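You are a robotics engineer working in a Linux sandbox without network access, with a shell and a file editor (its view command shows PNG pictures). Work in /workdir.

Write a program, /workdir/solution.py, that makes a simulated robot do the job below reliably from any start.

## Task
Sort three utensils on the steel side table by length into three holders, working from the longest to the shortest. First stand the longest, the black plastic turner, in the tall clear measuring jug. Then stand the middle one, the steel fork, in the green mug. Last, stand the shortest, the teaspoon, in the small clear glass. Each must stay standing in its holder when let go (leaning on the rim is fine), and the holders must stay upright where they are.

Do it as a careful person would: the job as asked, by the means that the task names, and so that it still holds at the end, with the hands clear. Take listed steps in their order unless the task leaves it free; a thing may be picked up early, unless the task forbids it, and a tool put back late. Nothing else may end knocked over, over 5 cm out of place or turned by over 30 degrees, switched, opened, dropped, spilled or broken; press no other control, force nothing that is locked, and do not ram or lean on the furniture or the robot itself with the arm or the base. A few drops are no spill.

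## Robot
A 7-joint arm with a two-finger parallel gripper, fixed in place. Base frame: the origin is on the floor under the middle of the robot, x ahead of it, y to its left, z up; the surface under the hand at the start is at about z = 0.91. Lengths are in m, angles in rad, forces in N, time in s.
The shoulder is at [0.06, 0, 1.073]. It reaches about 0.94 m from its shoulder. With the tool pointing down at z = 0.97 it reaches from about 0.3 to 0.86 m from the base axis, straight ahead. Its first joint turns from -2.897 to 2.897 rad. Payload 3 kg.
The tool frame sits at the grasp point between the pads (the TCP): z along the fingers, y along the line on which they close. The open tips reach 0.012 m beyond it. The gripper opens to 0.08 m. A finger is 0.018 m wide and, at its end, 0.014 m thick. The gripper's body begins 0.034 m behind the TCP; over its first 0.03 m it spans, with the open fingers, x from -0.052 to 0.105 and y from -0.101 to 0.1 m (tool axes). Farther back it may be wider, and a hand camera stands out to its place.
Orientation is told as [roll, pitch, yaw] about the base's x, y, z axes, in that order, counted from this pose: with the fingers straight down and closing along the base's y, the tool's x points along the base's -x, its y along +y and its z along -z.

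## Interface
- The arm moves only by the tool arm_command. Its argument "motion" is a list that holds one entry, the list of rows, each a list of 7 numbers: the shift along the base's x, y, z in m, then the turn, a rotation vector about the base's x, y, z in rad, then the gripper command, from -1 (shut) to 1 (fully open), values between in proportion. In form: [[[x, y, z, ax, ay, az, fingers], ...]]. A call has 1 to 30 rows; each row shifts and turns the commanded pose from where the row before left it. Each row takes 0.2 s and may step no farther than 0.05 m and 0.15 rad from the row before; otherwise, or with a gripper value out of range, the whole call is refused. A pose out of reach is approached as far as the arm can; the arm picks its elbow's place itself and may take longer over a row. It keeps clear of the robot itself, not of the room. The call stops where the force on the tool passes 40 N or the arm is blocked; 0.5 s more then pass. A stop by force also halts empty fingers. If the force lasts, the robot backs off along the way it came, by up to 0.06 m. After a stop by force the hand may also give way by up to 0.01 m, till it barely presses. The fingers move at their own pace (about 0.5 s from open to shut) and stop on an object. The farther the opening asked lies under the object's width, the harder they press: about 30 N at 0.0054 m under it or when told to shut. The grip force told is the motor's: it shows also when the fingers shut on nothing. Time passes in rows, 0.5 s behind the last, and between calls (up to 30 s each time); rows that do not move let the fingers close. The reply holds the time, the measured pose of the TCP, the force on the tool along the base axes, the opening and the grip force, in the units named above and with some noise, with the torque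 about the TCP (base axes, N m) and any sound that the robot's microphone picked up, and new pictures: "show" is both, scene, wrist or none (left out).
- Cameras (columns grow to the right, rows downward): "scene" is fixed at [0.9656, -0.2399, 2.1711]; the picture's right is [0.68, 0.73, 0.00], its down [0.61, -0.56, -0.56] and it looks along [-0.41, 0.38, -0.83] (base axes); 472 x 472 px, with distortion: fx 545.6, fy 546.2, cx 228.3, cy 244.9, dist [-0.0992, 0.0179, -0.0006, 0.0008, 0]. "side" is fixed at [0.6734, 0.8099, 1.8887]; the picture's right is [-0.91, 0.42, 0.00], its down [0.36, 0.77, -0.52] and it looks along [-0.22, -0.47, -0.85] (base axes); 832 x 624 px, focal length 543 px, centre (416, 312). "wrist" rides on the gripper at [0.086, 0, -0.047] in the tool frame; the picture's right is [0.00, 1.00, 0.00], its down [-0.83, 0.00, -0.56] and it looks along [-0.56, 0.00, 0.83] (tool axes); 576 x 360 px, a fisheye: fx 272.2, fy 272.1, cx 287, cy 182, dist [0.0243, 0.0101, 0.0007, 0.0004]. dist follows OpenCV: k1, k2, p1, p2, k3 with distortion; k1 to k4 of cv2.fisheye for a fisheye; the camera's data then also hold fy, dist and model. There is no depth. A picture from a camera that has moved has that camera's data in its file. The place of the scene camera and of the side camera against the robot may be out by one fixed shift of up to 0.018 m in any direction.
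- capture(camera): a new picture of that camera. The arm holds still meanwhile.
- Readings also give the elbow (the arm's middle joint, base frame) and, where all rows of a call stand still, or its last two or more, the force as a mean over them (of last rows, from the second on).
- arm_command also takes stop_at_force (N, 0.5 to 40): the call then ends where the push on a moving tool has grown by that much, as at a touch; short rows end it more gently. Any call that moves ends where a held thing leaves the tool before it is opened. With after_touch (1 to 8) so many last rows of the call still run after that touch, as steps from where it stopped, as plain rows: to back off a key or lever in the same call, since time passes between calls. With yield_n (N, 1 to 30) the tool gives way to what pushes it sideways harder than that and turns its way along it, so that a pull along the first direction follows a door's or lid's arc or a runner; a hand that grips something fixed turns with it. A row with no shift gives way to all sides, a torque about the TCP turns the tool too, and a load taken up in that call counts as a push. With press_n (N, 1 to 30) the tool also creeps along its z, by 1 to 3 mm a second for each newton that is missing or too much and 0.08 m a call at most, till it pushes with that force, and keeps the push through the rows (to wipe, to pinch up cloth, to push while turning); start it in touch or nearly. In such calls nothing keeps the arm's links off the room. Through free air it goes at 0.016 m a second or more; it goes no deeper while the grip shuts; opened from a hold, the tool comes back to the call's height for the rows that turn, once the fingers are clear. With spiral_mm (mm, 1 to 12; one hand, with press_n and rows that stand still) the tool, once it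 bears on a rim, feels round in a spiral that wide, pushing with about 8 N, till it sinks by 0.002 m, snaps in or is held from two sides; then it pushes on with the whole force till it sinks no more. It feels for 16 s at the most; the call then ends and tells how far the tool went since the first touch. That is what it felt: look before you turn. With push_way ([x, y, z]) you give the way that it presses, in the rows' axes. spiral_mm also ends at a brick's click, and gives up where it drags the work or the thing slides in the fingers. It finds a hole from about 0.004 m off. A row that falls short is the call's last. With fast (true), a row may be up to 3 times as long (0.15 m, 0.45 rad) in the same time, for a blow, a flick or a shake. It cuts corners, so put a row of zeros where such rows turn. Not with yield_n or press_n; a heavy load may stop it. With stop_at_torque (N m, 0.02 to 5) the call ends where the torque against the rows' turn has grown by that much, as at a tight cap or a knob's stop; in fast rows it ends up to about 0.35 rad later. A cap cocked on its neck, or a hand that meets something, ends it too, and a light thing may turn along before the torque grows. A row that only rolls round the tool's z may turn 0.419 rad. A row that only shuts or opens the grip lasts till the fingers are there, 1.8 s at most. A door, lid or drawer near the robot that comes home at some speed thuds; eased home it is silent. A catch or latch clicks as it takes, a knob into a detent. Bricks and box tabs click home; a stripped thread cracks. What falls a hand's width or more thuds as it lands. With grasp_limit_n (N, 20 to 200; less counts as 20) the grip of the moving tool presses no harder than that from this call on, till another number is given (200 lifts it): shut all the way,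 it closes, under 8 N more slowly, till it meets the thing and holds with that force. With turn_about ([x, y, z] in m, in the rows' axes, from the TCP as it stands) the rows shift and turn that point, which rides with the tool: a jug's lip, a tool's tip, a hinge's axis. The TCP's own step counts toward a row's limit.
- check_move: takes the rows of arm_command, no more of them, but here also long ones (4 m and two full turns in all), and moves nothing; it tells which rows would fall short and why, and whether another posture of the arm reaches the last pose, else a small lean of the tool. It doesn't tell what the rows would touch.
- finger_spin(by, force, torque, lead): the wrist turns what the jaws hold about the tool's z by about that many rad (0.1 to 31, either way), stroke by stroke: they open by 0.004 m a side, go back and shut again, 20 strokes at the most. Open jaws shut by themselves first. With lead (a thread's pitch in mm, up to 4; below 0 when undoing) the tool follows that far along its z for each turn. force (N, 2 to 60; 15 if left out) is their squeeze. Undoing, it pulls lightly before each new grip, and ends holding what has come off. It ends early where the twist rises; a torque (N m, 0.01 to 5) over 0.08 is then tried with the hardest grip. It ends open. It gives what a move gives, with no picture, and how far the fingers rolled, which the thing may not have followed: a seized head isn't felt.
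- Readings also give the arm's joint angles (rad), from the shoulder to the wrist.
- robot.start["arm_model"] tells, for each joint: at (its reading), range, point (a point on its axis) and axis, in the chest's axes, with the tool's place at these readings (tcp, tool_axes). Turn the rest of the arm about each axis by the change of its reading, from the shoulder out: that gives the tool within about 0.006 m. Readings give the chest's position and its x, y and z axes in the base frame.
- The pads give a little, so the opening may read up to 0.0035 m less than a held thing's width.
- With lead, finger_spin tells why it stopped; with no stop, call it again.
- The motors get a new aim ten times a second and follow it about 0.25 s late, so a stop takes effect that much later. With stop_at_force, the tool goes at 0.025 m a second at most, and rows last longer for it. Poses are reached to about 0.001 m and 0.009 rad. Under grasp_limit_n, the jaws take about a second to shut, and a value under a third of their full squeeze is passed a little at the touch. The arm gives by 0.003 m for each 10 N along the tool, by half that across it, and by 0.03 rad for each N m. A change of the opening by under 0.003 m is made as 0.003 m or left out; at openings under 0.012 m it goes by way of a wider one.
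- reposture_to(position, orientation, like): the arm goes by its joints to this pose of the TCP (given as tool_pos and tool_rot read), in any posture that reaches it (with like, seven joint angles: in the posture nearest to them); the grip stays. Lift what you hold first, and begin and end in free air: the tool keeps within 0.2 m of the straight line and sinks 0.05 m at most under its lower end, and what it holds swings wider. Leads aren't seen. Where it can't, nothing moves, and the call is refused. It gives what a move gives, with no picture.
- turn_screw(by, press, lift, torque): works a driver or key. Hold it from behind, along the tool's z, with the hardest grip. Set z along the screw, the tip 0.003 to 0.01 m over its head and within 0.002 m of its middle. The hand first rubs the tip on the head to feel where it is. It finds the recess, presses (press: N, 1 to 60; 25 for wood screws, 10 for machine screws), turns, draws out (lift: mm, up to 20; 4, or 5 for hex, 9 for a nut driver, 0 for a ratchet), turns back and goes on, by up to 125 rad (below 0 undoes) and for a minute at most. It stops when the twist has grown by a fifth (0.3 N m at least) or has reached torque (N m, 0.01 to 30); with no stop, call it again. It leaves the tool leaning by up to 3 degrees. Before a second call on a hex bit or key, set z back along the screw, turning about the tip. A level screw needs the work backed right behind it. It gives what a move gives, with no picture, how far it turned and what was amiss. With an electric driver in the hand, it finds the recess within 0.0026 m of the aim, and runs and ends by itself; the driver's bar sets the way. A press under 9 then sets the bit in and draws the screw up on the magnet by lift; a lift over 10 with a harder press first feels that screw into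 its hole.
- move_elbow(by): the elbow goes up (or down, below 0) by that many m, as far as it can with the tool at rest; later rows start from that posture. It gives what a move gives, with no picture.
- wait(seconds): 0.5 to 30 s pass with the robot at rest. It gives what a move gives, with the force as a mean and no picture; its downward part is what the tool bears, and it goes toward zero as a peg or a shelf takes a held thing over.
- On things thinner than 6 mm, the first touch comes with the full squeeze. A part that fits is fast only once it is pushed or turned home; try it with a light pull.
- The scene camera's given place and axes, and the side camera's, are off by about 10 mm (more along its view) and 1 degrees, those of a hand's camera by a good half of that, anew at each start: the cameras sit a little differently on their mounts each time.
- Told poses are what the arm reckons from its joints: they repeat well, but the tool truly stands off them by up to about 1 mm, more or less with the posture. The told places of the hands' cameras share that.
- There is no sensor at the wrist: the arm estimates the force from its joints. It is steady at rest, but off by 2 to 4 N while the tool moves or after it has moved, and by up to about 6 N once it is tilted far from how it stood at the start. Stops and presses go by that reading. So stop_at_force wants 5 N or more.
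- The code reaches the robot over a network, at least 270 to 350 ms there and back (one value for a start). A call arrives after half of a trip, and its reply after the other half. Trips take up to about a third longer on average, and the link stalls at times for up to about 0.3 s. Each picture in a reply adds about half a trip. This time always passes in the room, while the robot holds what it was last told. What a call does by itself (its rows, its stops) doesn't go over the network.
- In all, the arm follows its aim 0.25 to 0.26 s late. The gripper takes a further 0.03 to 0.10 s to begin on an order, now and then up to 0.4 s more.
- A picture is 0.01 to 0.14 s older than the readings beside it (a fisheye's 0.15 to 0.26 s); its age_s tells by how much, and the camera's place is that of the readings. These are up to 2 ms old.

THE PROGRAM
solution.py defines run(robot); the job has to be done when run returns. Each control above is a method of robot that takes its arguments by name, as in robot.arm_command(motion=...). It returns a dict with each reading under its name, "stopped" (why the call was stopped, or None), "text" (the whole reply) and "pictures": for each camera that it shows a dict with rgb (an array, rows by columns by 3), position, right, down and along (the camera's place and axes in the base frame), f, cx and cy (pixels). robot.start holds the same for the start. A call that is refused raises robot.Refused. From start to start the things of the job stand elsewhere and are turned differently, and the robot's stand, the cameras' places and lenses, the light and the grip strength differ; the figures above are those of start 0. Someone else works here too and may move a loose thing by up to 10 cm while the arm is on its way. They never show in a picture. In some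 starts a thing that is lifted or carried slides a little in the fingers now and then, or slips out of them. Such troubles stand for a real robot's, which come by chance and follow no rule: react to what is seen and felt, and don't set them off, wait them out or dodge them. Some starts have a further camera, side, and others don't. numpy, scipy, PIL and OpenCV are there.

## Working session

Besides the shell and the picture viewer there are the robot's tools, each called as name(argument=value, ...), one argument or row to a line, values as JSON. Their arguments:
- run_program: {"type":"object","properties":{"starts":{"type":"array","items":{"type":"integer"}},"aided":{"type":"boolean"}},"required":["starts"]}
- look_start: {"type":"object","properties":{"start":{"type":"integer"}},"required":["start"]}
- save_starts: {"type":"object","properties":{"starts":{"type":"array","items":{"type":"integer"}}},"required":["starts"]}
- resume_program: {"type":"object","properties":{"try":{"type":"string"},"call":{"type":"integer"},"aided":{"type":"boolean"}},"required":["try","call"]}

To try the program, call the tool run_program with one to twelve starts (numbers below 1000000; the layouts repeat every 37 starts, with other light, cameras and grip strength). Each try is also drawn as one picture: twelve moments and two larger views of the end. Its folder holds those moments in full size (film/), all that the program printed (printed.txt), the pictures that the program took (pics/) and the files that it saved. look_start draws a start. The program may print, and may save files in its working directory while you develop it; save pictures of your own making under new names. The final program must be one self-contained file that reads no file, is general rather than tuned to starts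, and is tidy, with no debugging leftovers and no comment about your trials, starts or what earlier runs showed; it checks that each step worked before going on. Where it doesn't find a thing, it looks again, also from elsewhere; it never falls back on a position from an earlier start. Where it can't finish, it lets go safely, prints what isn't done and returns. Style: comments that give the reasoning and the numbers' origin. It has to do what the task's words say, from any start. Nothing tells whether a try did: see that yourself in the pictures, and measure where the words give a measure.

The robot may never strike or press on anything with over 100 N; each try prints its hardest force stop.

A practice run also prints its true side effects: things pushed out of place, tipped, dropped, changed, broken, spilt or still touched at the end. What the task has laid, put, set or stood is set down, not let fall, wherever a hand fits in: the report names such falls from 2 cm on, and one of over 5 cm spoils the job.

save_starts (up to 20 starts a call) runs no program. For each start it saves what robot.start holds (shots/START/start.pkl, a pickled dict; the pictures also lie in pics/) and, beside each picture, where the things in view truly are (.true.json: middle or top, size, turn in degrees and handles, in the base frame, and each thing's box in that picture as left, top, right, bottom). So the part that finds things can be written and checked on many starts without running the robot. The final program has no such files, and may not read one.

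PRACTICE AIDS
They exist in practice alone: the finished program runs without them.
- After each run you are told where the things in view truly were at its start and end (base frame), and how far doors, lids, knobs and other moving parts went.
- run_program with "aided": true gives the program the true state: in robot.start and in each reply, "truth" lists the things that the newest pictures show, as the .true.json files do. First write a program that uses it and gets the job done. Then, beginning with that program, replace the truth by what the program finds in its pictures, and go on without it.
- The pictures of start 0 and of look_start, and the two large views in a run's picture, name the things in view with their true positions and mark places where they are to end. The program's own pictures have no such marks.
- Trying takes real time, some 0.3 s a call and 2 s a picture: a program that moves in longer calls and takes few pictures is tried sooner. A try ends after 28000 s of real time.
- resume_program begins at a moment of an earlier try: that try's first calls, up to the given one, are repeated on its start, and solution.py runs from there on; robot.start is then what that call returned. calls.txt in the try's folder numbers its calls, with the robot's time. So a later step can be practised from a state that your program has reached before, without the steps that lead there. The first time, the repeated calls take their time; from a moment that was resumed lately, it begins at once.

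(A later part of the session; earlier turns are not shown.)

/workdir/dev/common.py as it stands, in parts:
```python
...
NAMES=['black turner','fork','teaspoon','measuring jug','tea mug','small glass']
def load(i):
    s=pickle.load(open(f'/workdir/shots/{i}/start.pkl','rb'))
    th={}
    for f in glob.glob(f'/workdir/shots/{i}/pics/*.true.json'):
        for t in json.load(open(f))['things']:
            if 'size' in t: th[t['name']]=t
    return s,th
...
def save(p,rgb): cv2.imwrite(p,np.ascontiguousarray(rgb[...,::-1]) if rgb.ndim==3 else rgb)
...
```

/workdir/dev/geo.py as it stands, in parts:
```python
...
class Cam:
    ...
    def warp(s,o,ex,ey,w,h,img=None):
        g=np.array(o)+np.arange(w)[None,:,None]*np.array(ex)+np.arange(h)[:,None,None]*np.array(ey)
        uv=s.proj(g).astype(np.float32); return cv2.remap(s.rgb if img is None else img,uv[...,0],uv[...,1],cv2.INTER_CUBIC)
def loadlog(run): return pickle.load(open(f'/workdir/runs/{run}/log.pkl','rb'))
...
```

```bash
cd /workdir; ls; ls dev src runs; cat src/p0_head.py; cat src/p2_arm.py
```

```text
dev
pics
runs
shots
solution.py
src
start0
dev:
a.png
b.png
cal35.npy
cal35.py
common.py
dims.py
e1.py
e2.py
e3.py
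fitturner.py
geo.py
kin0.py
mk.sh
sc0.png
sc12.png
sc24.png
sc36.png
si.png
t_reach.py
wr.png
xarm.py
xlib.py

runs:
003_start0
004_start35
005_start0
005_start1
005_start12
005_start15
005_start18
005_start2
005_start20
005_start3
005_start5
005_start8
006_start0
006_start1
006_start12
006_start15
006_start18
006_start3
006_start5
006_start8

src:
p0_head.py
p2_arm.py
"""Stand the turner in the jug, the fork in the mug and the teaspoon in the glass.

A survey with the hand's camera finds every thing by matching its outline, and the same
outlines correct the cameras' mounts.  Each utensil is taken by its handle with the hand
leaning 35 degrees, so that a quarter turn hangs it head down with the hand still above the
holder's rim.  Head down keeps its weight inside the holder.  Where that grip is out of reach
or hemmed in, the utensil is first laid on a free spot of the table.

Poses are 4 x 4 matrices in the base frame; lengths are in m and angles in rad.
"""
import itertools
from dataclasses import dataclass

import cv2
import numpy as np
from scipy.spatial.transform import Rotation

TABLE = 0.91  # height of the table top, from the robot's description
UP = np.array([0.0, 0.0, 1.0])
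DEG = np.pi / 180


class Trouble(Exception):
    """A step did not work; the message tells what was seen or felt."""


# ---------------------------------------------------------------- poses

def pose(shift=(0, 0, 0), turn=(0, 0, 0)):
    """The pose that turns by a rotation vector and then shifts."""
    matrix = np.eye(4)
    matrix[:3, :3] = Rotation.from_rotvec(turn).as_matrix()
    matrix[:3, 3] = shift
    return matrix


def apply(poses, points):
    """Points (n, 3), given in one pose or in a stack of poses, in the outer frame."""
    return points @ np.swapaxes(poses[..., :3, :3], -1, -2) + poses[..., None, :3, 3]


def turn_between(start, end):
    """The rotation vector, about the base's axes, that leads from one pose to another."""
    return Rotation.from_matrix(end[..., :3, :3] @ np.swapaxes(start[..., :3, :3], -1, -2)).as_rotvec()


def heading(angle):
    """The level unit vector at that angle from the base's x."""
    return np.stack([np.cos(angle), np.sin(angle), np.zeros_like(angle)], -1)


def bearing(vector):
    return np.arctan2(vector[..., 1], vector[..., 0])


def norm(vectors):
    return np.linalg.norm(vectors, axis=-1)


def unit(vectors):
    return vectors / (norm(vectors)[..., None] + 1e-12)


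# ---------------------------------------------------------------- the arm's model

def row_of_balls(start, end, count, radius):
    return [(*point, radius) for point in np.linspace(start, end, count)]


# Balls (x, y, z, radius in the tool frame) that cover the hand: the spans of the robot's
# description, shared out among its parts as the hand shows in profile.
HAND_BALLS = np.array(
    row_of_balls((0, -0.082, -0.057), (0, 0.082, -0.057), 9, 0.024)        # palm
    + row_of_balls((0, -0.076, -0.086), (0, 0.076, -0.086), 5, 0.034)      # back of the hand
    + row_of_balls((-0.039, -0.012, -0.056), (-0.039, 0.012, -0.056), 2, 0.018)  # box on its side
    + row_of_balls((0.093, -0.006, -0.062), (0.093, 0.006, -0.062), 2, 0.022)    # camera
    + row_of_balls((0.07, 0, -0.08), (0.045, 0, -0.092), 2, 0.012)         # camera's stalk
    + [(0, 0, -0.135, 0.072), (0, 0, -0.2, 0.058), (0, 0, -0.25, 0.055)])  # last link


def finger_balls(opening):
    """Balls over both fingers, which are 18 mm wide and 14 mm thick at the tip."""
    return np.array([(0, side * (opening / 2 + out), z, radius) for side in (-1, 1)
                     for out, z, radius in ((0.007, 0.003, 0.011), (0.014, -0.019, 0.015))])


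class Arm:
    """Kinematics from robot.start["arm_model"], for many postures at once."""

    def __init__(self, start):
        model, chest = start["arm_model"], np.array(start["chest position"])
        self.home = np.array(model["at"])
        self.low, self.high = np.array(model["range"]).T
        self.points = np.array(model["point"]) + chest
        self.axes = unit(np.array(model["axis"]))
        self.shoulder = self.points[0]
        self.tool = pose(model["tcp"] + chest,
                         Rotation.from_matrix(np.array(model["tool_axes"]).T).as_rotvec())

    def forward(self, joints):
        """The tool's poses, and a point and the axis of each joint."""
        link = np.tile(np.eye(4), (len(joints), 1, 1))
        points, axes = [], []
        for point, axis, angle in zip(self.points, self.axes, (joints - self.home).T):
            points.append(link[:, :3, :3] @ point + link[:, :3, 3])
            axes.append(link[:, :3, :3] @ axis)
            cross, angle = np.cross(np.eye(3), axis), angle[:, None, None]
            link[:, :3, :3] = link[:, :3, :3] @ (np.eye(3) + np.sin(angle) * cross
                                                 + (1 - np.cos(angle)) * (cross @ cross))
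            link[:, :3, 3] = points[-1] - link[:, :3, :3] @ point
        return link @ self.tool, np.stack(points, 1), np.stack(axes, 1)

    def solve(self, goals, joints, settle=0):
        """Damped least squares from these postures; gives the postures and their misses.

        For `settle` further rounds the spare freedom eases the joints off their ends and keeps
        the elbow up.  Without it the steps are the shortest, as are the robot's own in a row.
        """
        for step in range(settle + 15):
            tools, points, axes = self.forward(joints)
            # A turn of 1 rad counts as 0.3 m.
            miss = np.hstack([goals[..., :3, 3] - tools[:, :3, 3], 0.3 * turn_between(tools, goals)])
            columns = np.concatenate([np.cross(axes, tools[:, None, :3, 3] - points), 0.3 * axes], 2)
            rows = columns.transpose(0, 2, 1)
            ease = np.zeros_like(joints)
            if step < settle:
                ease = np.clip(joints, self.low + 0.4, self.high - 0.4) - joints
                ease[:, 2] -= 0.1 * joints[:, 2]
            change = ease + (columns @ np.linalg.solve(rows @ columns + 2e-4 * np.eye(6),
                                                       miss[..., None] - rows @ ease[..., None]))[..., 0]
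            change /= np.maximum(1, np.abs(change).max(1, keepdims=True) / 0.35)
            joints = np.clip(joints + change, self.low + 0.04, self.high - 0.04)
        return joints, norm(miss)

    def seeds(self, goals):
        """Eight postures for each goal to search from, spread over the wrist's two rolls."""
        wrists = [(-1.4, -2.6), (-1.4, -0.5), (-1.4, 1.2), (0, -3), (0, -1.5), (0, 0), (1.4, -2), (1.4, 0.5)]
        joints = np.tile([[0, 0.3, 0, 1.7, five, 1.2, seven] for five, seven in wrists], (len(goals), 1, 1))
        joints[:, :, 0] = bearing(goals[:, :3, 3] - self.shoulder)[:, None]
        return joints

    def strain(self, joints):
        """0 for an easy posture; it grows near the joints' ends and with a stretched elbow."""
        to_end = np.minimum(joints - self.low, self.high - joints)
        # The elbow is straight at 0.47 rad, where the arm cannot follow a row outward.
        return (6 * np.clip(0.3 - to_end, 0, None).sum(1) + 6 * np.clip(0.85 - joints[:, 3], 0, None)
                + 0.3 * np.abs(joints[:, 2]))

    def clearance(self, joints, obstacles, opening, load):
        """The least gap from hand, arm and load (balls in the tool frame) to anything else."""
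        tools, points, axes = self.forward(joints)
        elbow, wrist = points[:, 3], points[:, 5]
        # Wrist and forearm are about 0.11 m thick, and bulge along the sixth axis.
        links = np.stack([wrist, wrist + 0.055 * axes[:, 5], wrist - 0.055 * axes[:, 5]]
                         + [wrist + share * (elbow - wrist) for share in (0.25, 0.5, 0.75)], 1)
        gap = np.minimum(hand_clearance(tools, obstacles, opening, load),
                         np.minimum(gaps(links, obstacles), links[..., 2] - TABLE).min(1) - 0.058)
        # The robot's own column and upper arm, as rods of 0.085 m radius.
        balls = np.vstack([HAND_BALLS, load])
        centres = apply(tools, balls[:, :3]) - self.shoulder
        for rod in (-0.35 * UP[None], elbow - self.shoulder):
            along = np.clip((centres @ rod[:, :, None]) / (rod ** 2).sum(1)[:, None, None], 0, 1)
            gap = np.minimum(gap, (norm(centres - along * rod[:, None]) - balls[:, 3]).min(1) - 0.085)
        return gap


def gaps(points, obstacles):
    """Distance from points to the nearest obstacle, an upright cylinder (x, y, radius, top)."""
    gap = np.full(points.shape[:-1], 1.0)
    for x, y, radius, top in obstacles:
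        aside, above = np.hypot(points[..., 0] - x, points[..., 1] - y) - radius, points[..., 2] - top
        gap = np.minimum(gap, np.where((aside > 0) & (above > 0), np.hypot(aside, above),
                                       np.maximum(aside, above)))
    return gap


def hand_clearance(tools, obstacles, opening, load):
    """The least gap round the hand.  Only the fingers and the load are meant to meet the table."""
    balls = np.vstack([HAND_BALLS, finger_balls(opening), load])
    centres = apply(tools, balls[:, :3])
    # The table's height is known exactly, so a gap to it counts as 8 mm more than others.
    over_table = centres[..., :len(HAND_BALLS), 2] - HAND_BALLS[:, 3] - TABLE + 0.008
    return np.minimum((gaps(centres, obstacles) - balls[:, 3]).min(-1), over_table.min(-1))


NO_LOAD = np.zeros((0, 4))


@dataclass
class Plan:
    """One of several candidate moves: its tool poses, the postures there, and its cost."""
    index: int
    tools: np.ndarray
    joints: np.ndarray
    cost: float


def plan_moves(arm, joints_now, moves, costs, obstacles, opening, load=NO_LOAD, most=80):
    """Plans for the candidate moves that the arm can make, the cheapest first.

    A move is a list of tool poses along a line; the first is the most hemmed in and the last
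    is the one in free air, where the arm arrives.
    """
    def crowding(gap):
        # 4 mm is about what the places are good to; a gap under 30 mm is taken only at need.
        return np.where(gap < 0.004, np.inf, 3 * np.clip(1 - gap / 0.03, 0, None) ** 2)

    moves, costs = np.array(moves), np.array(costs, float)
    rough = costs + crowding(hand_clearance(moves, obstacles, opening, load).min(1))
    tried = np.argsort(rough)[:min(most, np.isfinite(rough).sum())]
    if not len(tried):
        return []
    joints = arm.seeds(moves[tried, 0])
    tried, joints = np.repeat(tried, joints.shape[1]), joints.reshape(-1, 7)
    postures, strain, gap = [], 0, 1
    for key in range(moves.shape[1]):
        joints, miss = arm.solve(moves[tried, key], joints, settle=0 if key else 25)
        postures.append(joints)
        strain = np.maximum(strain, np.where((miss < 5e-4) & (joints[:, 3] > 0.56), arm.strain(joints), np.inf))
        gap = np.minimum(gap, arm.clearance(joints, obstacles, opening, load))
    total = costs[tried] + strain + crowding(gap) + 0.1 * np.abs(joints - joints_now).sum(1)
    postures = np.stack(postures, 1)
    return [Plan(tried[k], moves[tried[k]], postures[k], total[k])
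            for k in np.argsort(total) if np.isfinite(total[k])]
```

```bash
cd /workdir; cat dev/common.py dev/geo.py dev/xlib.py dev/xarm.py dev/t_reach.py dev/mk.sh
```

```text
import pickle, json, glob, numpy as np, cv2
NAMES=['black turner','fork','teaspoon','measuring jug','tea mug','small glass']
def load(i):
    s=pickle.load(open(f'/workdir/shots/{i}/start.pkl','rb'))
    th={}
    for f in glob.glob(f'/workdir/shots/{i}/pics/*.true.json'):
        for t in json.load(open(f))['things']:
            if 'size' in t: th[t['name']]=t
    return s,th
def tile(ims,cols,w=None):
    if w: ims=[cv2.resize(i,(w,int(i.shape[0]*w/i.shape[1])),interpolation=cv2.INTER_AREA if w<i.shape[1] else cv2.INTER_CUBIC) for i in ims]
    H=max(i.shape[0] for i in ims);W=max(i.shape[1] for i in ims)
    rows=(len(ims)+cols-1)//cols
    o=np.zeros((rows*H,cols*W,3),np.uint8)
    for k,i in enumerate(ims):
        if i.ndim==2: i=np.dstack([i]*3)
        o[k//cols*H:k//cols*H+i.shape[0],k%cols*W:k%cols*W+i.shape[1]]=i
    return o
def save(p,rgb): cv2.imwrite(p,np.ascontiguousarray(rgb[...,::-1]) if rgb.ndim==3 else rgb)
def lab(im,t):
    im=np.ascontiguousarray(im).copy(); cv2.putText(im,str(t),(5,20),0,0.7,(255,255,0),2); return im
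import numpy as np, cv2, pickle
from scipy.spatial.transform import Rotation as Rot
from scipy.optimize import least_squares
Z=np.array([0,0,1.])
class Cam:
    def __init__(s,p,corr=None):
        s.p=p; s.rgb=p['rgb']; s.set(corr)
    def set(s,corr):
        p=s.p; R=np.c_[p['right'],p['down'],p['along']]; R=Rot.from_matrix(R).as_matrix(); c=np.array(p['position'],float)
        if corr is not None: c=c+R@corr[:3]; R=R@Rot.from_rotvec(corr[3:]).as_matrix()
        s.R,s.c=R,c; return s
    def proj(s,P):
        p=s.p; X=(np.asarray(P)-s.c)@s.R; r=np.hypot(X[...,0],X[...,1])+1e-12; d=p.get('dist')
        if p.get('model')=='fisheye':
            t=np.arctan2(r,X[...,2]); k=t*(1+d[0]*t**2+d[1]*t**4+d[2]*t**6+d[3]*t**8)/r; x,y=X[...,0]*k,X[...,1]*k
        else:
            x,y=X[...,0]/X[...,2],X[...,1]/X[...,2]
            if d is not None:
                r2=x*x+y*y; k=1+d[0]*r2+d[1]*r2**2+d[4]*r2**3
                x,y=x*k+2*d[2]*x*y+d[3]*(r2+2*x*x),y*k+d[2]*(r2+2*y*y)+2*d[3]*x*y
        return np.stack([p['cx']+p['f']*x,p['cy']+p.get('fy',p['f'])*y],-1)
    def ray(s,uv):
        p=s.p; uv=np.array(uv,float).reshape(-1,1,2); K=np.array([[p['f'],0,p['cx']],[0,p.get('fy',p['f']),p['cy']],[0,0,1]])
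        n=cv2.fisheye.undistortPoints(uv,K,np.array(p['dist'])) if p.get('model')=='fisheye' else cv2.undistortPoints(uv,K,p.get('dist'))
        n=n.reshape(-1,2); return np.c_[n,np.ones(len(n))]@s.R.T
    def hit(s,uv,z):
        r=s.ray(uv); return s.c+r*((z-s.c[2])/r[:,2])[:,None]
    def warp(s,o,ex,ey,w,h,img=None):
        g=np.array(o)+np.arange(w)[None,:,None]*np.array(ex)+np.arange(h)[:,None,None]*np.array(ey)
        uv=s.proj(g).astype(np.float32); return cv2.remap(s.rgb if img is None else img,uv[...,0],uv[...,1],cv2.INTER_CUBIC)
def loadlog(run): return pickle.load(open(f'/workdir/runs/{run}/log.pkl','rb'))
from scipy.ndimage import map_coordinates
def grad(rgb,s=.7):
    g=cv2.GaussianBlur(np.log(rgb.astype(np.float32).mean(2)+20),(0,0),s)
    return cv2.Sobel(g,-1,1,0)/8,cv2.Sobel(g,-1,0,1)/8
def ring(c,r,z,n=120):
    a=np.arange(n)*2*np.pi/n; return np.c_[c[0]+r*np.cos(a),c[1]+r*np.sin(a),np.full(n,z)],np.c_[-np.sin(a),np.cos(a),0*a]
def snap(cam,P,T,reach,thr=.01):
    if not hasattr(cam,'g'): cam.g=grad(cam.rgb)
    u=cam.proj(P); t=cam.proj(P+1e-4*T)-u; t/=np.linalg.norm(t,axis=1)[:,None]; n=np.c_[-t[:,1],t[:,0]]
    o=np.arange(-reach,reach+.01,.25); q=u[:,None]+o[None,:,None]*n[:,None]
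    gx,gy=[map_coordinates(g,[q[...,1],q[...,0]],order=1) for g in cam.g]
    e=np.abs(gx*n[:,:1]+gy*n[:,1:])-np.abs(gx*t[:,:1]+gy*t[:,1:]); k=e.argmax(1)
    h,w=cam.rgb.shape[:2]; ok=(e.max(1)>thr)&(k>0)&(k<len(o)-1)&(u[:,0]>5)&(u[:,0]<w-5)&(u[:,1]>5)&(u[:,1]<h-5)
    return ok,u+o[k][:,None]*n,n
import numpy as np, pickle, os, time
from scipy.spatial.transform import Rotation as Rot
R0=np.diag([-1.,1,-1])
def rot_of(rpy): return Rot.from_euler('xyz',rpy).as_matrix()@R0
def rpy_of(R): return Rot.from_matrix(R@R0).as_euler('xyz')
Z=np.array([0,0,1.])
def Rtilt(yaw,a,roll=0):
    d=np.array([np.cos(yaw),np.sin(yaw),0]); x=np.cos(a)*d+np.sin(a)*Z; z=np.sin(a)*d-np.cos(a)*Z
    R=np.c_[x,np.cross(z,x),z]
    return Rot.from_rotvec(d*roll).as_matrix()@R
class X:
    def __init__(s,robot):
        s.r=robot; s.last=robot.start; s.log=[('start',{},robot.start)]; s.g=1.
    def call(s,name,quiet=True,**k):
        try: o=getattr(s.r,name)(**k)
        except s.r.Refused as e:
            print(name,'REFUSED',e); return None
        s.log.append((name,k,o))
        if o.get('tool_pos') is not None: s.last=o
        if not quiet or o.get('stopped'): print(len(s.log)-1,name,o['text'])
        return o
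    def pose(s): return np.array(s.last['tool_pos']),rot_of(s.last['tool_rot'])
    def rows(s,p,R,step=.04,astep=.12):
        p0,Ra=s.pose(); dp=np.array(p)-p0; w=Rot.from_matrix(R@Ra.T).as_rotvec()
        n=max(1,int(np.ceil(max(np.linalg.norm(dp)/step,np.linalg.norm(w)/astep))))
        return [list(map(float,[*(dp/n),*(w/n),s.g]))]*n
    def go(s,p,R=None,step=.04,astep=.12,quiet=True,**k):
        if R is None: R=s.pose()[1]
        rows=s.rows(p,R,step,astep)
        for i in range(0,len(rows),30): o=s.call('arm_command',quiet,motion=[rows[i:i+30]],**k)
        return o
    def grip(s,w,**k):
        s.g=float(np.clip(w/.04-1,-1,1)); return s.call('arm_command',motion=[[[0,0,0,0,0,0,s.g]]],**k)
    def rep(s,p,R,like=None,quiet=True):
        k=dict(position=list(map(float,p)),orientation=list(map(float,rpy_of(R))))
        if like is not None: k['like']=list(map(float,like))
        return s.call('reposture_to',quiet,**k)
    def cap(s,*cams):
        for c in cams or ('wrist',): o=s.call('capture',camera=c)
        return o
    def dump(s): pickle.dump(s.log,open('log.pkl','wb'))
    def st(s,t=''):
        o=s.last; print(t,len(s.log)-1,'t',o['clock'],o['tool_pos'],o['tool_rot'],'F',o['ft_force'],'w',o['grip_width'],o['finger_force'],'q',o['joint angles'])
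def truth(o):
    return {t['name']:t for t in o['truth']}
def skew(a): return np.array([[0,-a[2],a[1]],[a[2],0,-a[0]],[-a[1],a[0],0]])
class Arm:
    def __init__(s,start):
        m=start['arm_model']; c=np.array(start['chest position'])
        s.at=np.array(m['at']); s.lo,s.hi=np.array(m['range']).T
        s.pt=np.array(m['point'])+c; s.ax=np.array(m['axis']); s.ax/=np.linalg.norm(s.ax,axis=1)[:,None]
        s.tcp=np.array(m['tcp'])+c; s.R=Rot.from_matrix(np.array(m['tool_axes']).T).as_matrix(); s.K=[skew(a) for a in s.ax]
    def fk(s,q):
        q=np.atleast_2d(q); R=np.tile(np.eye(3),(len(q),1,1)); t=np.zeros((len(q),3)); P=[];A=[]
        for j in range(7):
            p=R@s.pt[j]+t; P.append(p); A.append(R@s.ax[j]); d=(q[:,j]-s.at[j])[:,None,None]
            R=R@(np.eye(3)+np.sin(d)*s.K[j]+(1-np.cos(d))*(s.K[j]@s.K[j])); t=p-R@s.pt[j]
        return R@s.tcp+t,R@s.R,np.stack(P,1),np.stack(A,1)
    def ik(s,p,R,q,n=60,pull=.0):
        q=np.array(q,float)
        for i in range(n):
            pp,RR,P,A=s.fk(q); e=np.c_[p-pp,.3*Rot.from_matrix(R@RR.transpose(0,2,1)).as_rotvec()]
            J=np.concatenate([np.cross(A,pp[:,None]-P),.3*A],2).transpose(0,2,1)
            Ji=J.transpose(0,2,1)@np.linalg.inv(J@J.transpose(0,2,1)+1e-4*np.eye(6))
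            g=np.zeros_like(q)
            if i<n-10: g[:,2]=-pull*q[:,2]
            dq=(Ji@(e-(J@g[...,None])[...,0])[...,None])[...,0]+g
            q=np.clip(q+dq/np.maximum(1,np.abs(dq).max(1,keepdims=True)/.3),s.lo+.05,s.hi-.05)
        return q,np.linalg.norm(e,axis=1)
    def best(s,p,R,q0):
        az=np.arctan2(p[1],p[0]-.06)
        seeds=np.array([[az,.3,0,1.7,a,1.,b] for a in (-1.5,0,1.5) for b in (-3,-1.5,0,1.2)])
        q,e=s.ik(p,R,seeds,pull=.2); P=s.fk(q)[2]
        c=np.abs(q-q0).max(1)*.3+np.abs(q[:,2])+5*np.clip(.3-np.minimum(q-s.lo,s.hi-q),0,1).sum(1)+100*(e>1e-3)+100*(P[:,4,2]<1.06)+100*(q[:,3]<.55)
        return q[c.argmin()] if c.min()<100 else None
def hop(x,arm,q1,p,R,step=.7):
    q0=np.array(x.last['joint angles']); n=int(np.ceil(np.abs(q1-q0).max()/step))
    for i in range(1,n+1):
        q=q0+(q1-q0)*i/n; pp,RR=arm.fk(q)[:2]
        o=x.rep(pp[0] if i<n else p,RR[0] if i<n else R,like=q)
        if o: print('  hop dq',np.round(np.array(o['joint angles'])-q,3),'dp',np.round(1e3*(np.array(o['tool_pos'])-pp[0]),1),'t',o['clock'])
def look_pose(c,target,yaw_up):
    a=np.array(target)-c; a/=np.linalg.norm(a); u=np.array(yaw_up,float); dn=-(u-a*(u@a)); dn/=np.linalg.norm(dn); r=np.cross(dn,a)
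    M=np.array([[0,-.827,-.562],[1,0,0],[0,-.562,.827]]); R=Rot.from_matrix(np.c_[r,dn,a]@M.T).as_matrix()
    return c-R@[.086,0,-.048],R
import time
from common import *
exec(open('/workdir/src/p0_head.py').read()); exec(open('/workdir/src/p2_arm.py').read())
FLIP=pose(turn=(np.pi,0,0))
def grasp(U,x,z,tilt,roll,flip,op):
    R=U@pose(turn=(roll,0,0))@pose(turn=(0,-tilt,0))@FLIP@pose(turn=(0,0,np.pi*flip))
    corners=np.array([(a,b*(op/2+.012),.012) for a in(-.009,.009) for b in(-1,1)])
    low=(corners@R[:3,:3].T)[:,2].min(); R=R.copy(); R[:3,3]=apply(U,np.array([[x,0,z]]))[0]; R[2,3]=max(R[2,3],TABLE+.001-low); return R
for i in range(37):
    s,th=load(i); arm=Arm(s); o=f'{i:2d} '
    ob=[]
    for n,off,r,h in (('measuring jug',-.0145,.062,.145),('tea mug',-.019,.04,.095),('small glass',0,.032,.08)):
        c=np.array(th[n]['centre'])+off*heading(th[n]['yaw']*DEG); ob.append((c[0],c[1],r,TABLE+h))
    t=th['black turner']; dish=np.array(t['centre'])+pose(turn=(0,0,(t['yaw']+85)*DEG))[:3,:3]@[-.0145,.049,0]; ob.append((dish[0],dish[1],.105,TABLE+.022))
    for n,xs,zs,op in (('black turner',[-.085],[.031],.045),('fork',[-.028,-.01,.01],[.008,.0095,.011],.03),('teaspoon',[-.028,-.01,.012],[.005,.009,.013],.026)):
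        U=pose([*th[n]['centre'][:2],TABLE],(0,0,th[n]['yaw']*DEG+np.pi*(n[0]=='b')))
        res=''
        for tilt in (35,27,20):
            g=grasp(U,xs[0],zs[0],tilt*DEG,0,0,op); back=unit(UP-g[:3,2]*(n[0]!='b'))
            P=plan_moves(arm,arm.home,[[pose(back*h)@g for h in(0,.04,.08)]],[0],ob,op)
            if P: res=f'D{tilt} {P[0].cost:.1f}'; break
        if not res:
            C=list(itertools.product(range(len(xs)),(0,-12,12,-24,24,-35,35),(0,-7,7,-14,14,-20,20),(0,1)))
            C=[c for c in C]
            G=[grasp(U,xs[k],zs[k],a*DEG,r*DEG,f,op) for k,a,r,f in C]
            P=plan_moves(arm,arm.home,[[pose(unit(UP-g[:3,2])*h)@g for h in(0,.04,.08)] for g in G],[abs(r)*.15+abs(a)*.01 for k,a,r,f in C],ob,op,most=300)
            res=f'F{C[P[0].index]} {P[0].cost:.1f}' if P else 'NONE'
        o+=f'| {res:24s}'
    print(o)
#!/bin/sh
cd /workdir/dev; cat "$@" > /workdir/solution.py
```

View /workdir/start0/pics/000_side.png

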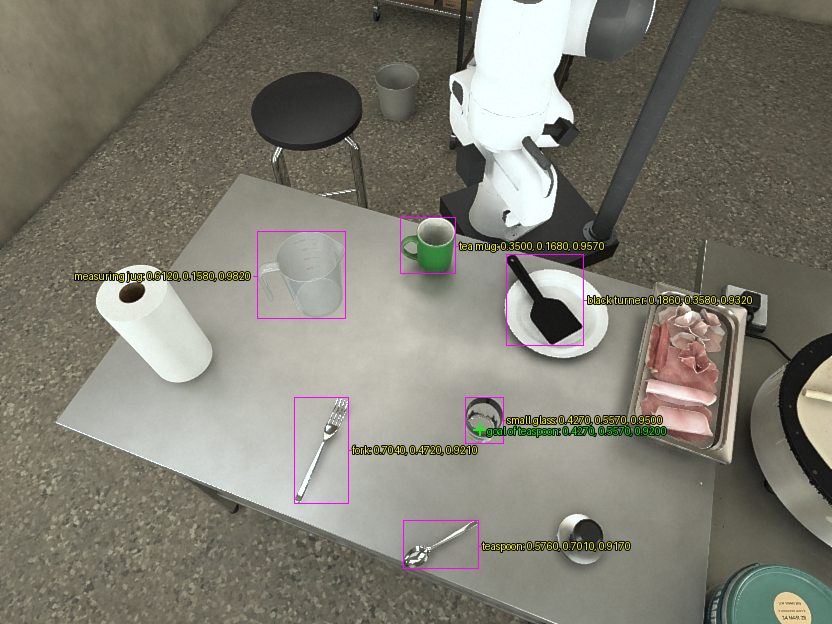

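View /workdir/start0/pics/000_scene.png

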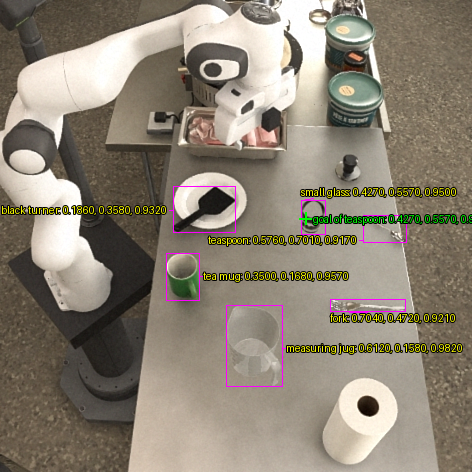

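View /workdir/start0/pics/000_wrist.png

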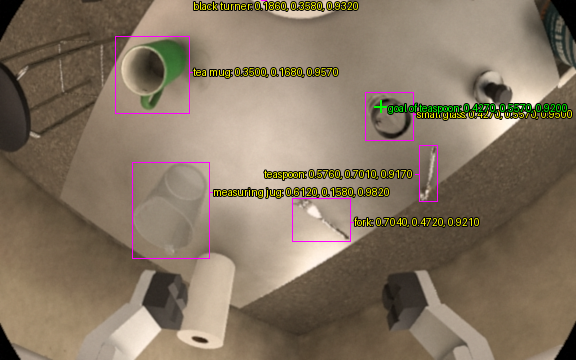

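```bash
cd /workdir/dev; python - <<'E'
from common import *
from geo import *
L=loadlog('006_start0')
for t in L[0][2]['truth']: print(t)
print(L[2][2].keys())
for t in L[2][2]['truth']: print(t)
print(open('/workdir/shots/0/pics/000_side.true.json').read()[:1500])
E
cat e3.py; cat /workdir/runs/006_start0/printed.txt | tail -30
```

```text
{'name': 'black turner', 'centre': [0.186, 0.358, 0.932], 'size': [0.211, 0.084, 0.025], 'yaw': -85.0, 'tilt': 2, 'foot_top_z': [0.915, 0.949]}
{'name': 'measuring jug', 'centre': [0.612, 0.158, 0.982], 'size': [0.173, 0.12, 0.145], 'yaw': -10.0, 'tilt': 0, 'foot_top_z': [0.91, 1.055], 'handles': [[0.691, 0.144, 0.99]]}
{'name': 'fork', 'centre': [0.704, 0.472, 0.921], 'size': [0.195, 0.025, 0.022], 'yaw': -136.0, 'tilt': 0, 'foot_top_z': [0.91, 0.932], 'handles': [[0.723, 0.491, 0.917]]}
{'name': 'tea mug', 'centre': [0.35, 0.168, 0.957], 'size': [0.116, 0.078, 0.095], 'yaw': -17.0, 'tilt': 0, 'foot_top_z': [0.91, 1.005], 'handles': [[0.402, 0.153, 0.965]]}
{'name': 'teaspoon', 'centre': [0.576, 0.701, 0.917], 'size': [0.14, 0.029, 0.014], 'yaw': 3.0, 'tilt': 0, 'foot_top_z': [0.91, 0.924], 'handles': [[0.557, 0.7, 0.917]]}
{'name': 'small glass', 'centre': [0.427, 0.557, 0.95], 'size': [0.064, 0.062, 0.08], 'yaw': 100.0, 'tilt': 0, 'foot_top_z': [0.91, 0.989]}
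dict_keys(['stopped', 'text', 'taken', 'truth', 'pictures'])
{'name': 'black turner', 'centre': [0.186, 0.358, 0.932], 'size': [0.211, 0.084, 0.025], 'yaw': -85.0, 'tilt': 2, 'foot_top_z': [0.915, 0.949]}
{'name': 'measuring jug', 'centre': [0.612, 0.158, 0.982], 'size': [0.173, 0.12, 0.145], 'yaw': -10.0, 'tilt': 0, 'foot_top_z': [0.91, 1.055], 'handles': [[0.691, 0.144, 0.99]]}
{'name': 'fork', 'centre': [0.704, 0.472, 0.921], 'size': [0.195, 0.025, 0.022], 'yaw': -136.0, 'tilt': 0, 'foot_top_z': [0.91, 0.932], 'handles': [[0.723, 0.491, 0.917]]}
{'name': 'tea mug', 'centre': [0.35, 0.168, 0.957], 'size': [0.116, 0.078, 0.095], 'yaw': -17.0, 'tilt': 0, 'foot_top_z': [0.91, 1.005], 'handles': [[0.402, 0.153, 0.965]]}
{'name': 'teaspoon', 'centre': [0.576, 0.701, 0.917], 'size': [0.14, 0.029, 0.014], 'yaw': 3.0, 'tilt': 0, 'foot_top_z': [0.91, 0.924], 'handles': [[0.557, 0.7, 0.917]]}
{'name': 'small glass', 'centre': [0.427, 0.557, 0.95], 'size': [0.064, 0.062, 0.08], 'yaw': 100.0, 'tilt': 0, 'foot_top_z': [0.91, 0.989]}
{'name': 'white dish', 'centre': [0.172, 0.407, 0.921], 'size': [0.21, 0.21, 0.022], 'yaw': 135.0, 'tilt': 0, 'foot_top_z': [0.91, 0.932]}
{"time_s": 0.0, "things": [{"name": "black turner", "centre": [0.186, 0.358, 0.932], "size": [0.211, 0.084, 0.025], "yaw": -85.0, "tilt": 2, "foot_top_z": [0.915, 0.949], "box": [506, 254, 583, 345]}, {"name": "measuring jug", "centre": [0.612, 0.158, 0.982], "size": [0.173, 0.12, 0.145], "yaw": -10.0, "tilt": 0, "foot_top_z": [0.91, 1.055], "handles": [[0.691, 0.144, 0.99]], "box": [257, 231, 345, 318]}, {"name": "fork", "centre": [0.704, 0.472, 0.921], "size": [0.195, 0.025, 0.022], "yaw": -136.0, "tilt": 0, "foot_top_z": [0.91, 0.932], "handles": [[0.723, 0.491, 0.917]], "box": [294, 397, 348, 503]}, {"name": "tea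 mug", "centre": [0.35, 0.168, 0.957], "size": [0.116, 0.078, 0.095], "yaw": -17.0, "tilt": 0, "foot_top_z": [0.91, 1.005], "handles": [[0.402, 0.153, 0.965]], "box": [400, 217, 455, 273]}, {"name": "teaspoon", "centre": [0.576, 0.701, 0.917], "size": [0.14, 0.029, 0.014], "yaw": 3.0, "tilt": 0, "foot_top_z": [0.91, 0.924], "handles": [[0.557, 0.7, 0.917]], "box": [403, 520, 478, 568]}, {"name": "small glass", "centre": [0.427, 0.557, 0.95], "size": [0.064, 0.062, 0.08], "yaw": 100.0, "tilt": 0, "foot_top_z": [0.91, 0.989], "box": [465, 397, 503, 443]}]}
def run(robot):
    x=X(robot); arm=Arm(robot.start)
    p=robot.start['pictures']['scene']; a=p['position']+p['along']*(.91-p['position'][2])/p['along'][2]
    a=truth(robot.start)['black turner']['centre']; az0=np.arctan2(a[1],a[0]-.06)-.7; sh=np.array([.06,0,0]); u=lambda a:np.array([np.cos(a),np.sin(a),0])
    r=np.radians
    try:
        # azimuth, camera radius, height, yaw off radial, look-out angle
        for da,rad,h,dy,out in ((32,.33,.47,-15,12),(0,.30,.50,0,25),(-32,.33,.47,20,22),(-28,.52,.36,35,20),(0,.52,.36,0,22),(22,.52,.36,-35,20)):
            c=sh+u(az0+r(da))*rad+Z*(.91+h); f=u(az0+r(da+dy))
            p,R=look_pose(c,c-Z+f*np.tan(r(out)),-f)
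            q=arm.best(p,R,np.array(x.last['joint angles']))
            if q is None: print('no ik',da,rad); continue
            x.rep(p,R,like=q); x.cap()
        x.cap('scene')
    finally: x.dump()
```

```bash
cd /workdir/dev; cat > lay.py <<'E'
from common import *
from geo import *
# all layouts in the dish frame over an ortho picture of start 0
s,th=load(0); c=Cam(s['pictures']['side'])
def frame(th):
    t=th['black turner']; a=np.radians(t['yaw']+85); R=np.array([[np.cos(a),-np.sin(a)],[np.sin(a),np.cos(a)]])
    return np.array(t['centre'][:2])+R@[-.0145,.049],R
d0,R0=frame(th)
o=np.array([-.35,1.35,.91]); px=.0016
im=c.warp(o,[px,0,0],[0,-px,0],950,950).copy()
col=dict(zip(NAMES,[(255,255,255),(255,0,0),(255,160,0),(0,200,255),(0,255,0),(0,0,255)]))
def uv(p): return int((p[0]-o[0])/px),int((o[1]-p[1])/px)
for i in range(37):
    s,th=load(i); d,R=frame(th)
    f=lambda p:d0+R0@R.T@(np.array(p[:2])-d)
    cv2.circle(im,uv(f([.06,0])),3,(255,0,255),-1)
    for n in NAMES[1:]:
        t=th[n]; p=np.array(t['centre'][:2])
        if n in('fork','teaspoon'):
            h=np.array([np.cos(np.radians(t['yaw'])),np.sin(np.radians(t['yaw']))])*(.097 if n=='fork' else .07)
            cv2.line(im,uv(f(p-h)),uv(f(p+h)),col[n],1); cv2.circle(im,uv(f(p+h)),3,col[n],-1)
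        else: cv2.circle(im,uv(f(p)),5,col[n],2)
save('a.png',im)
E
python lay.py
```

```text
(no output)
```

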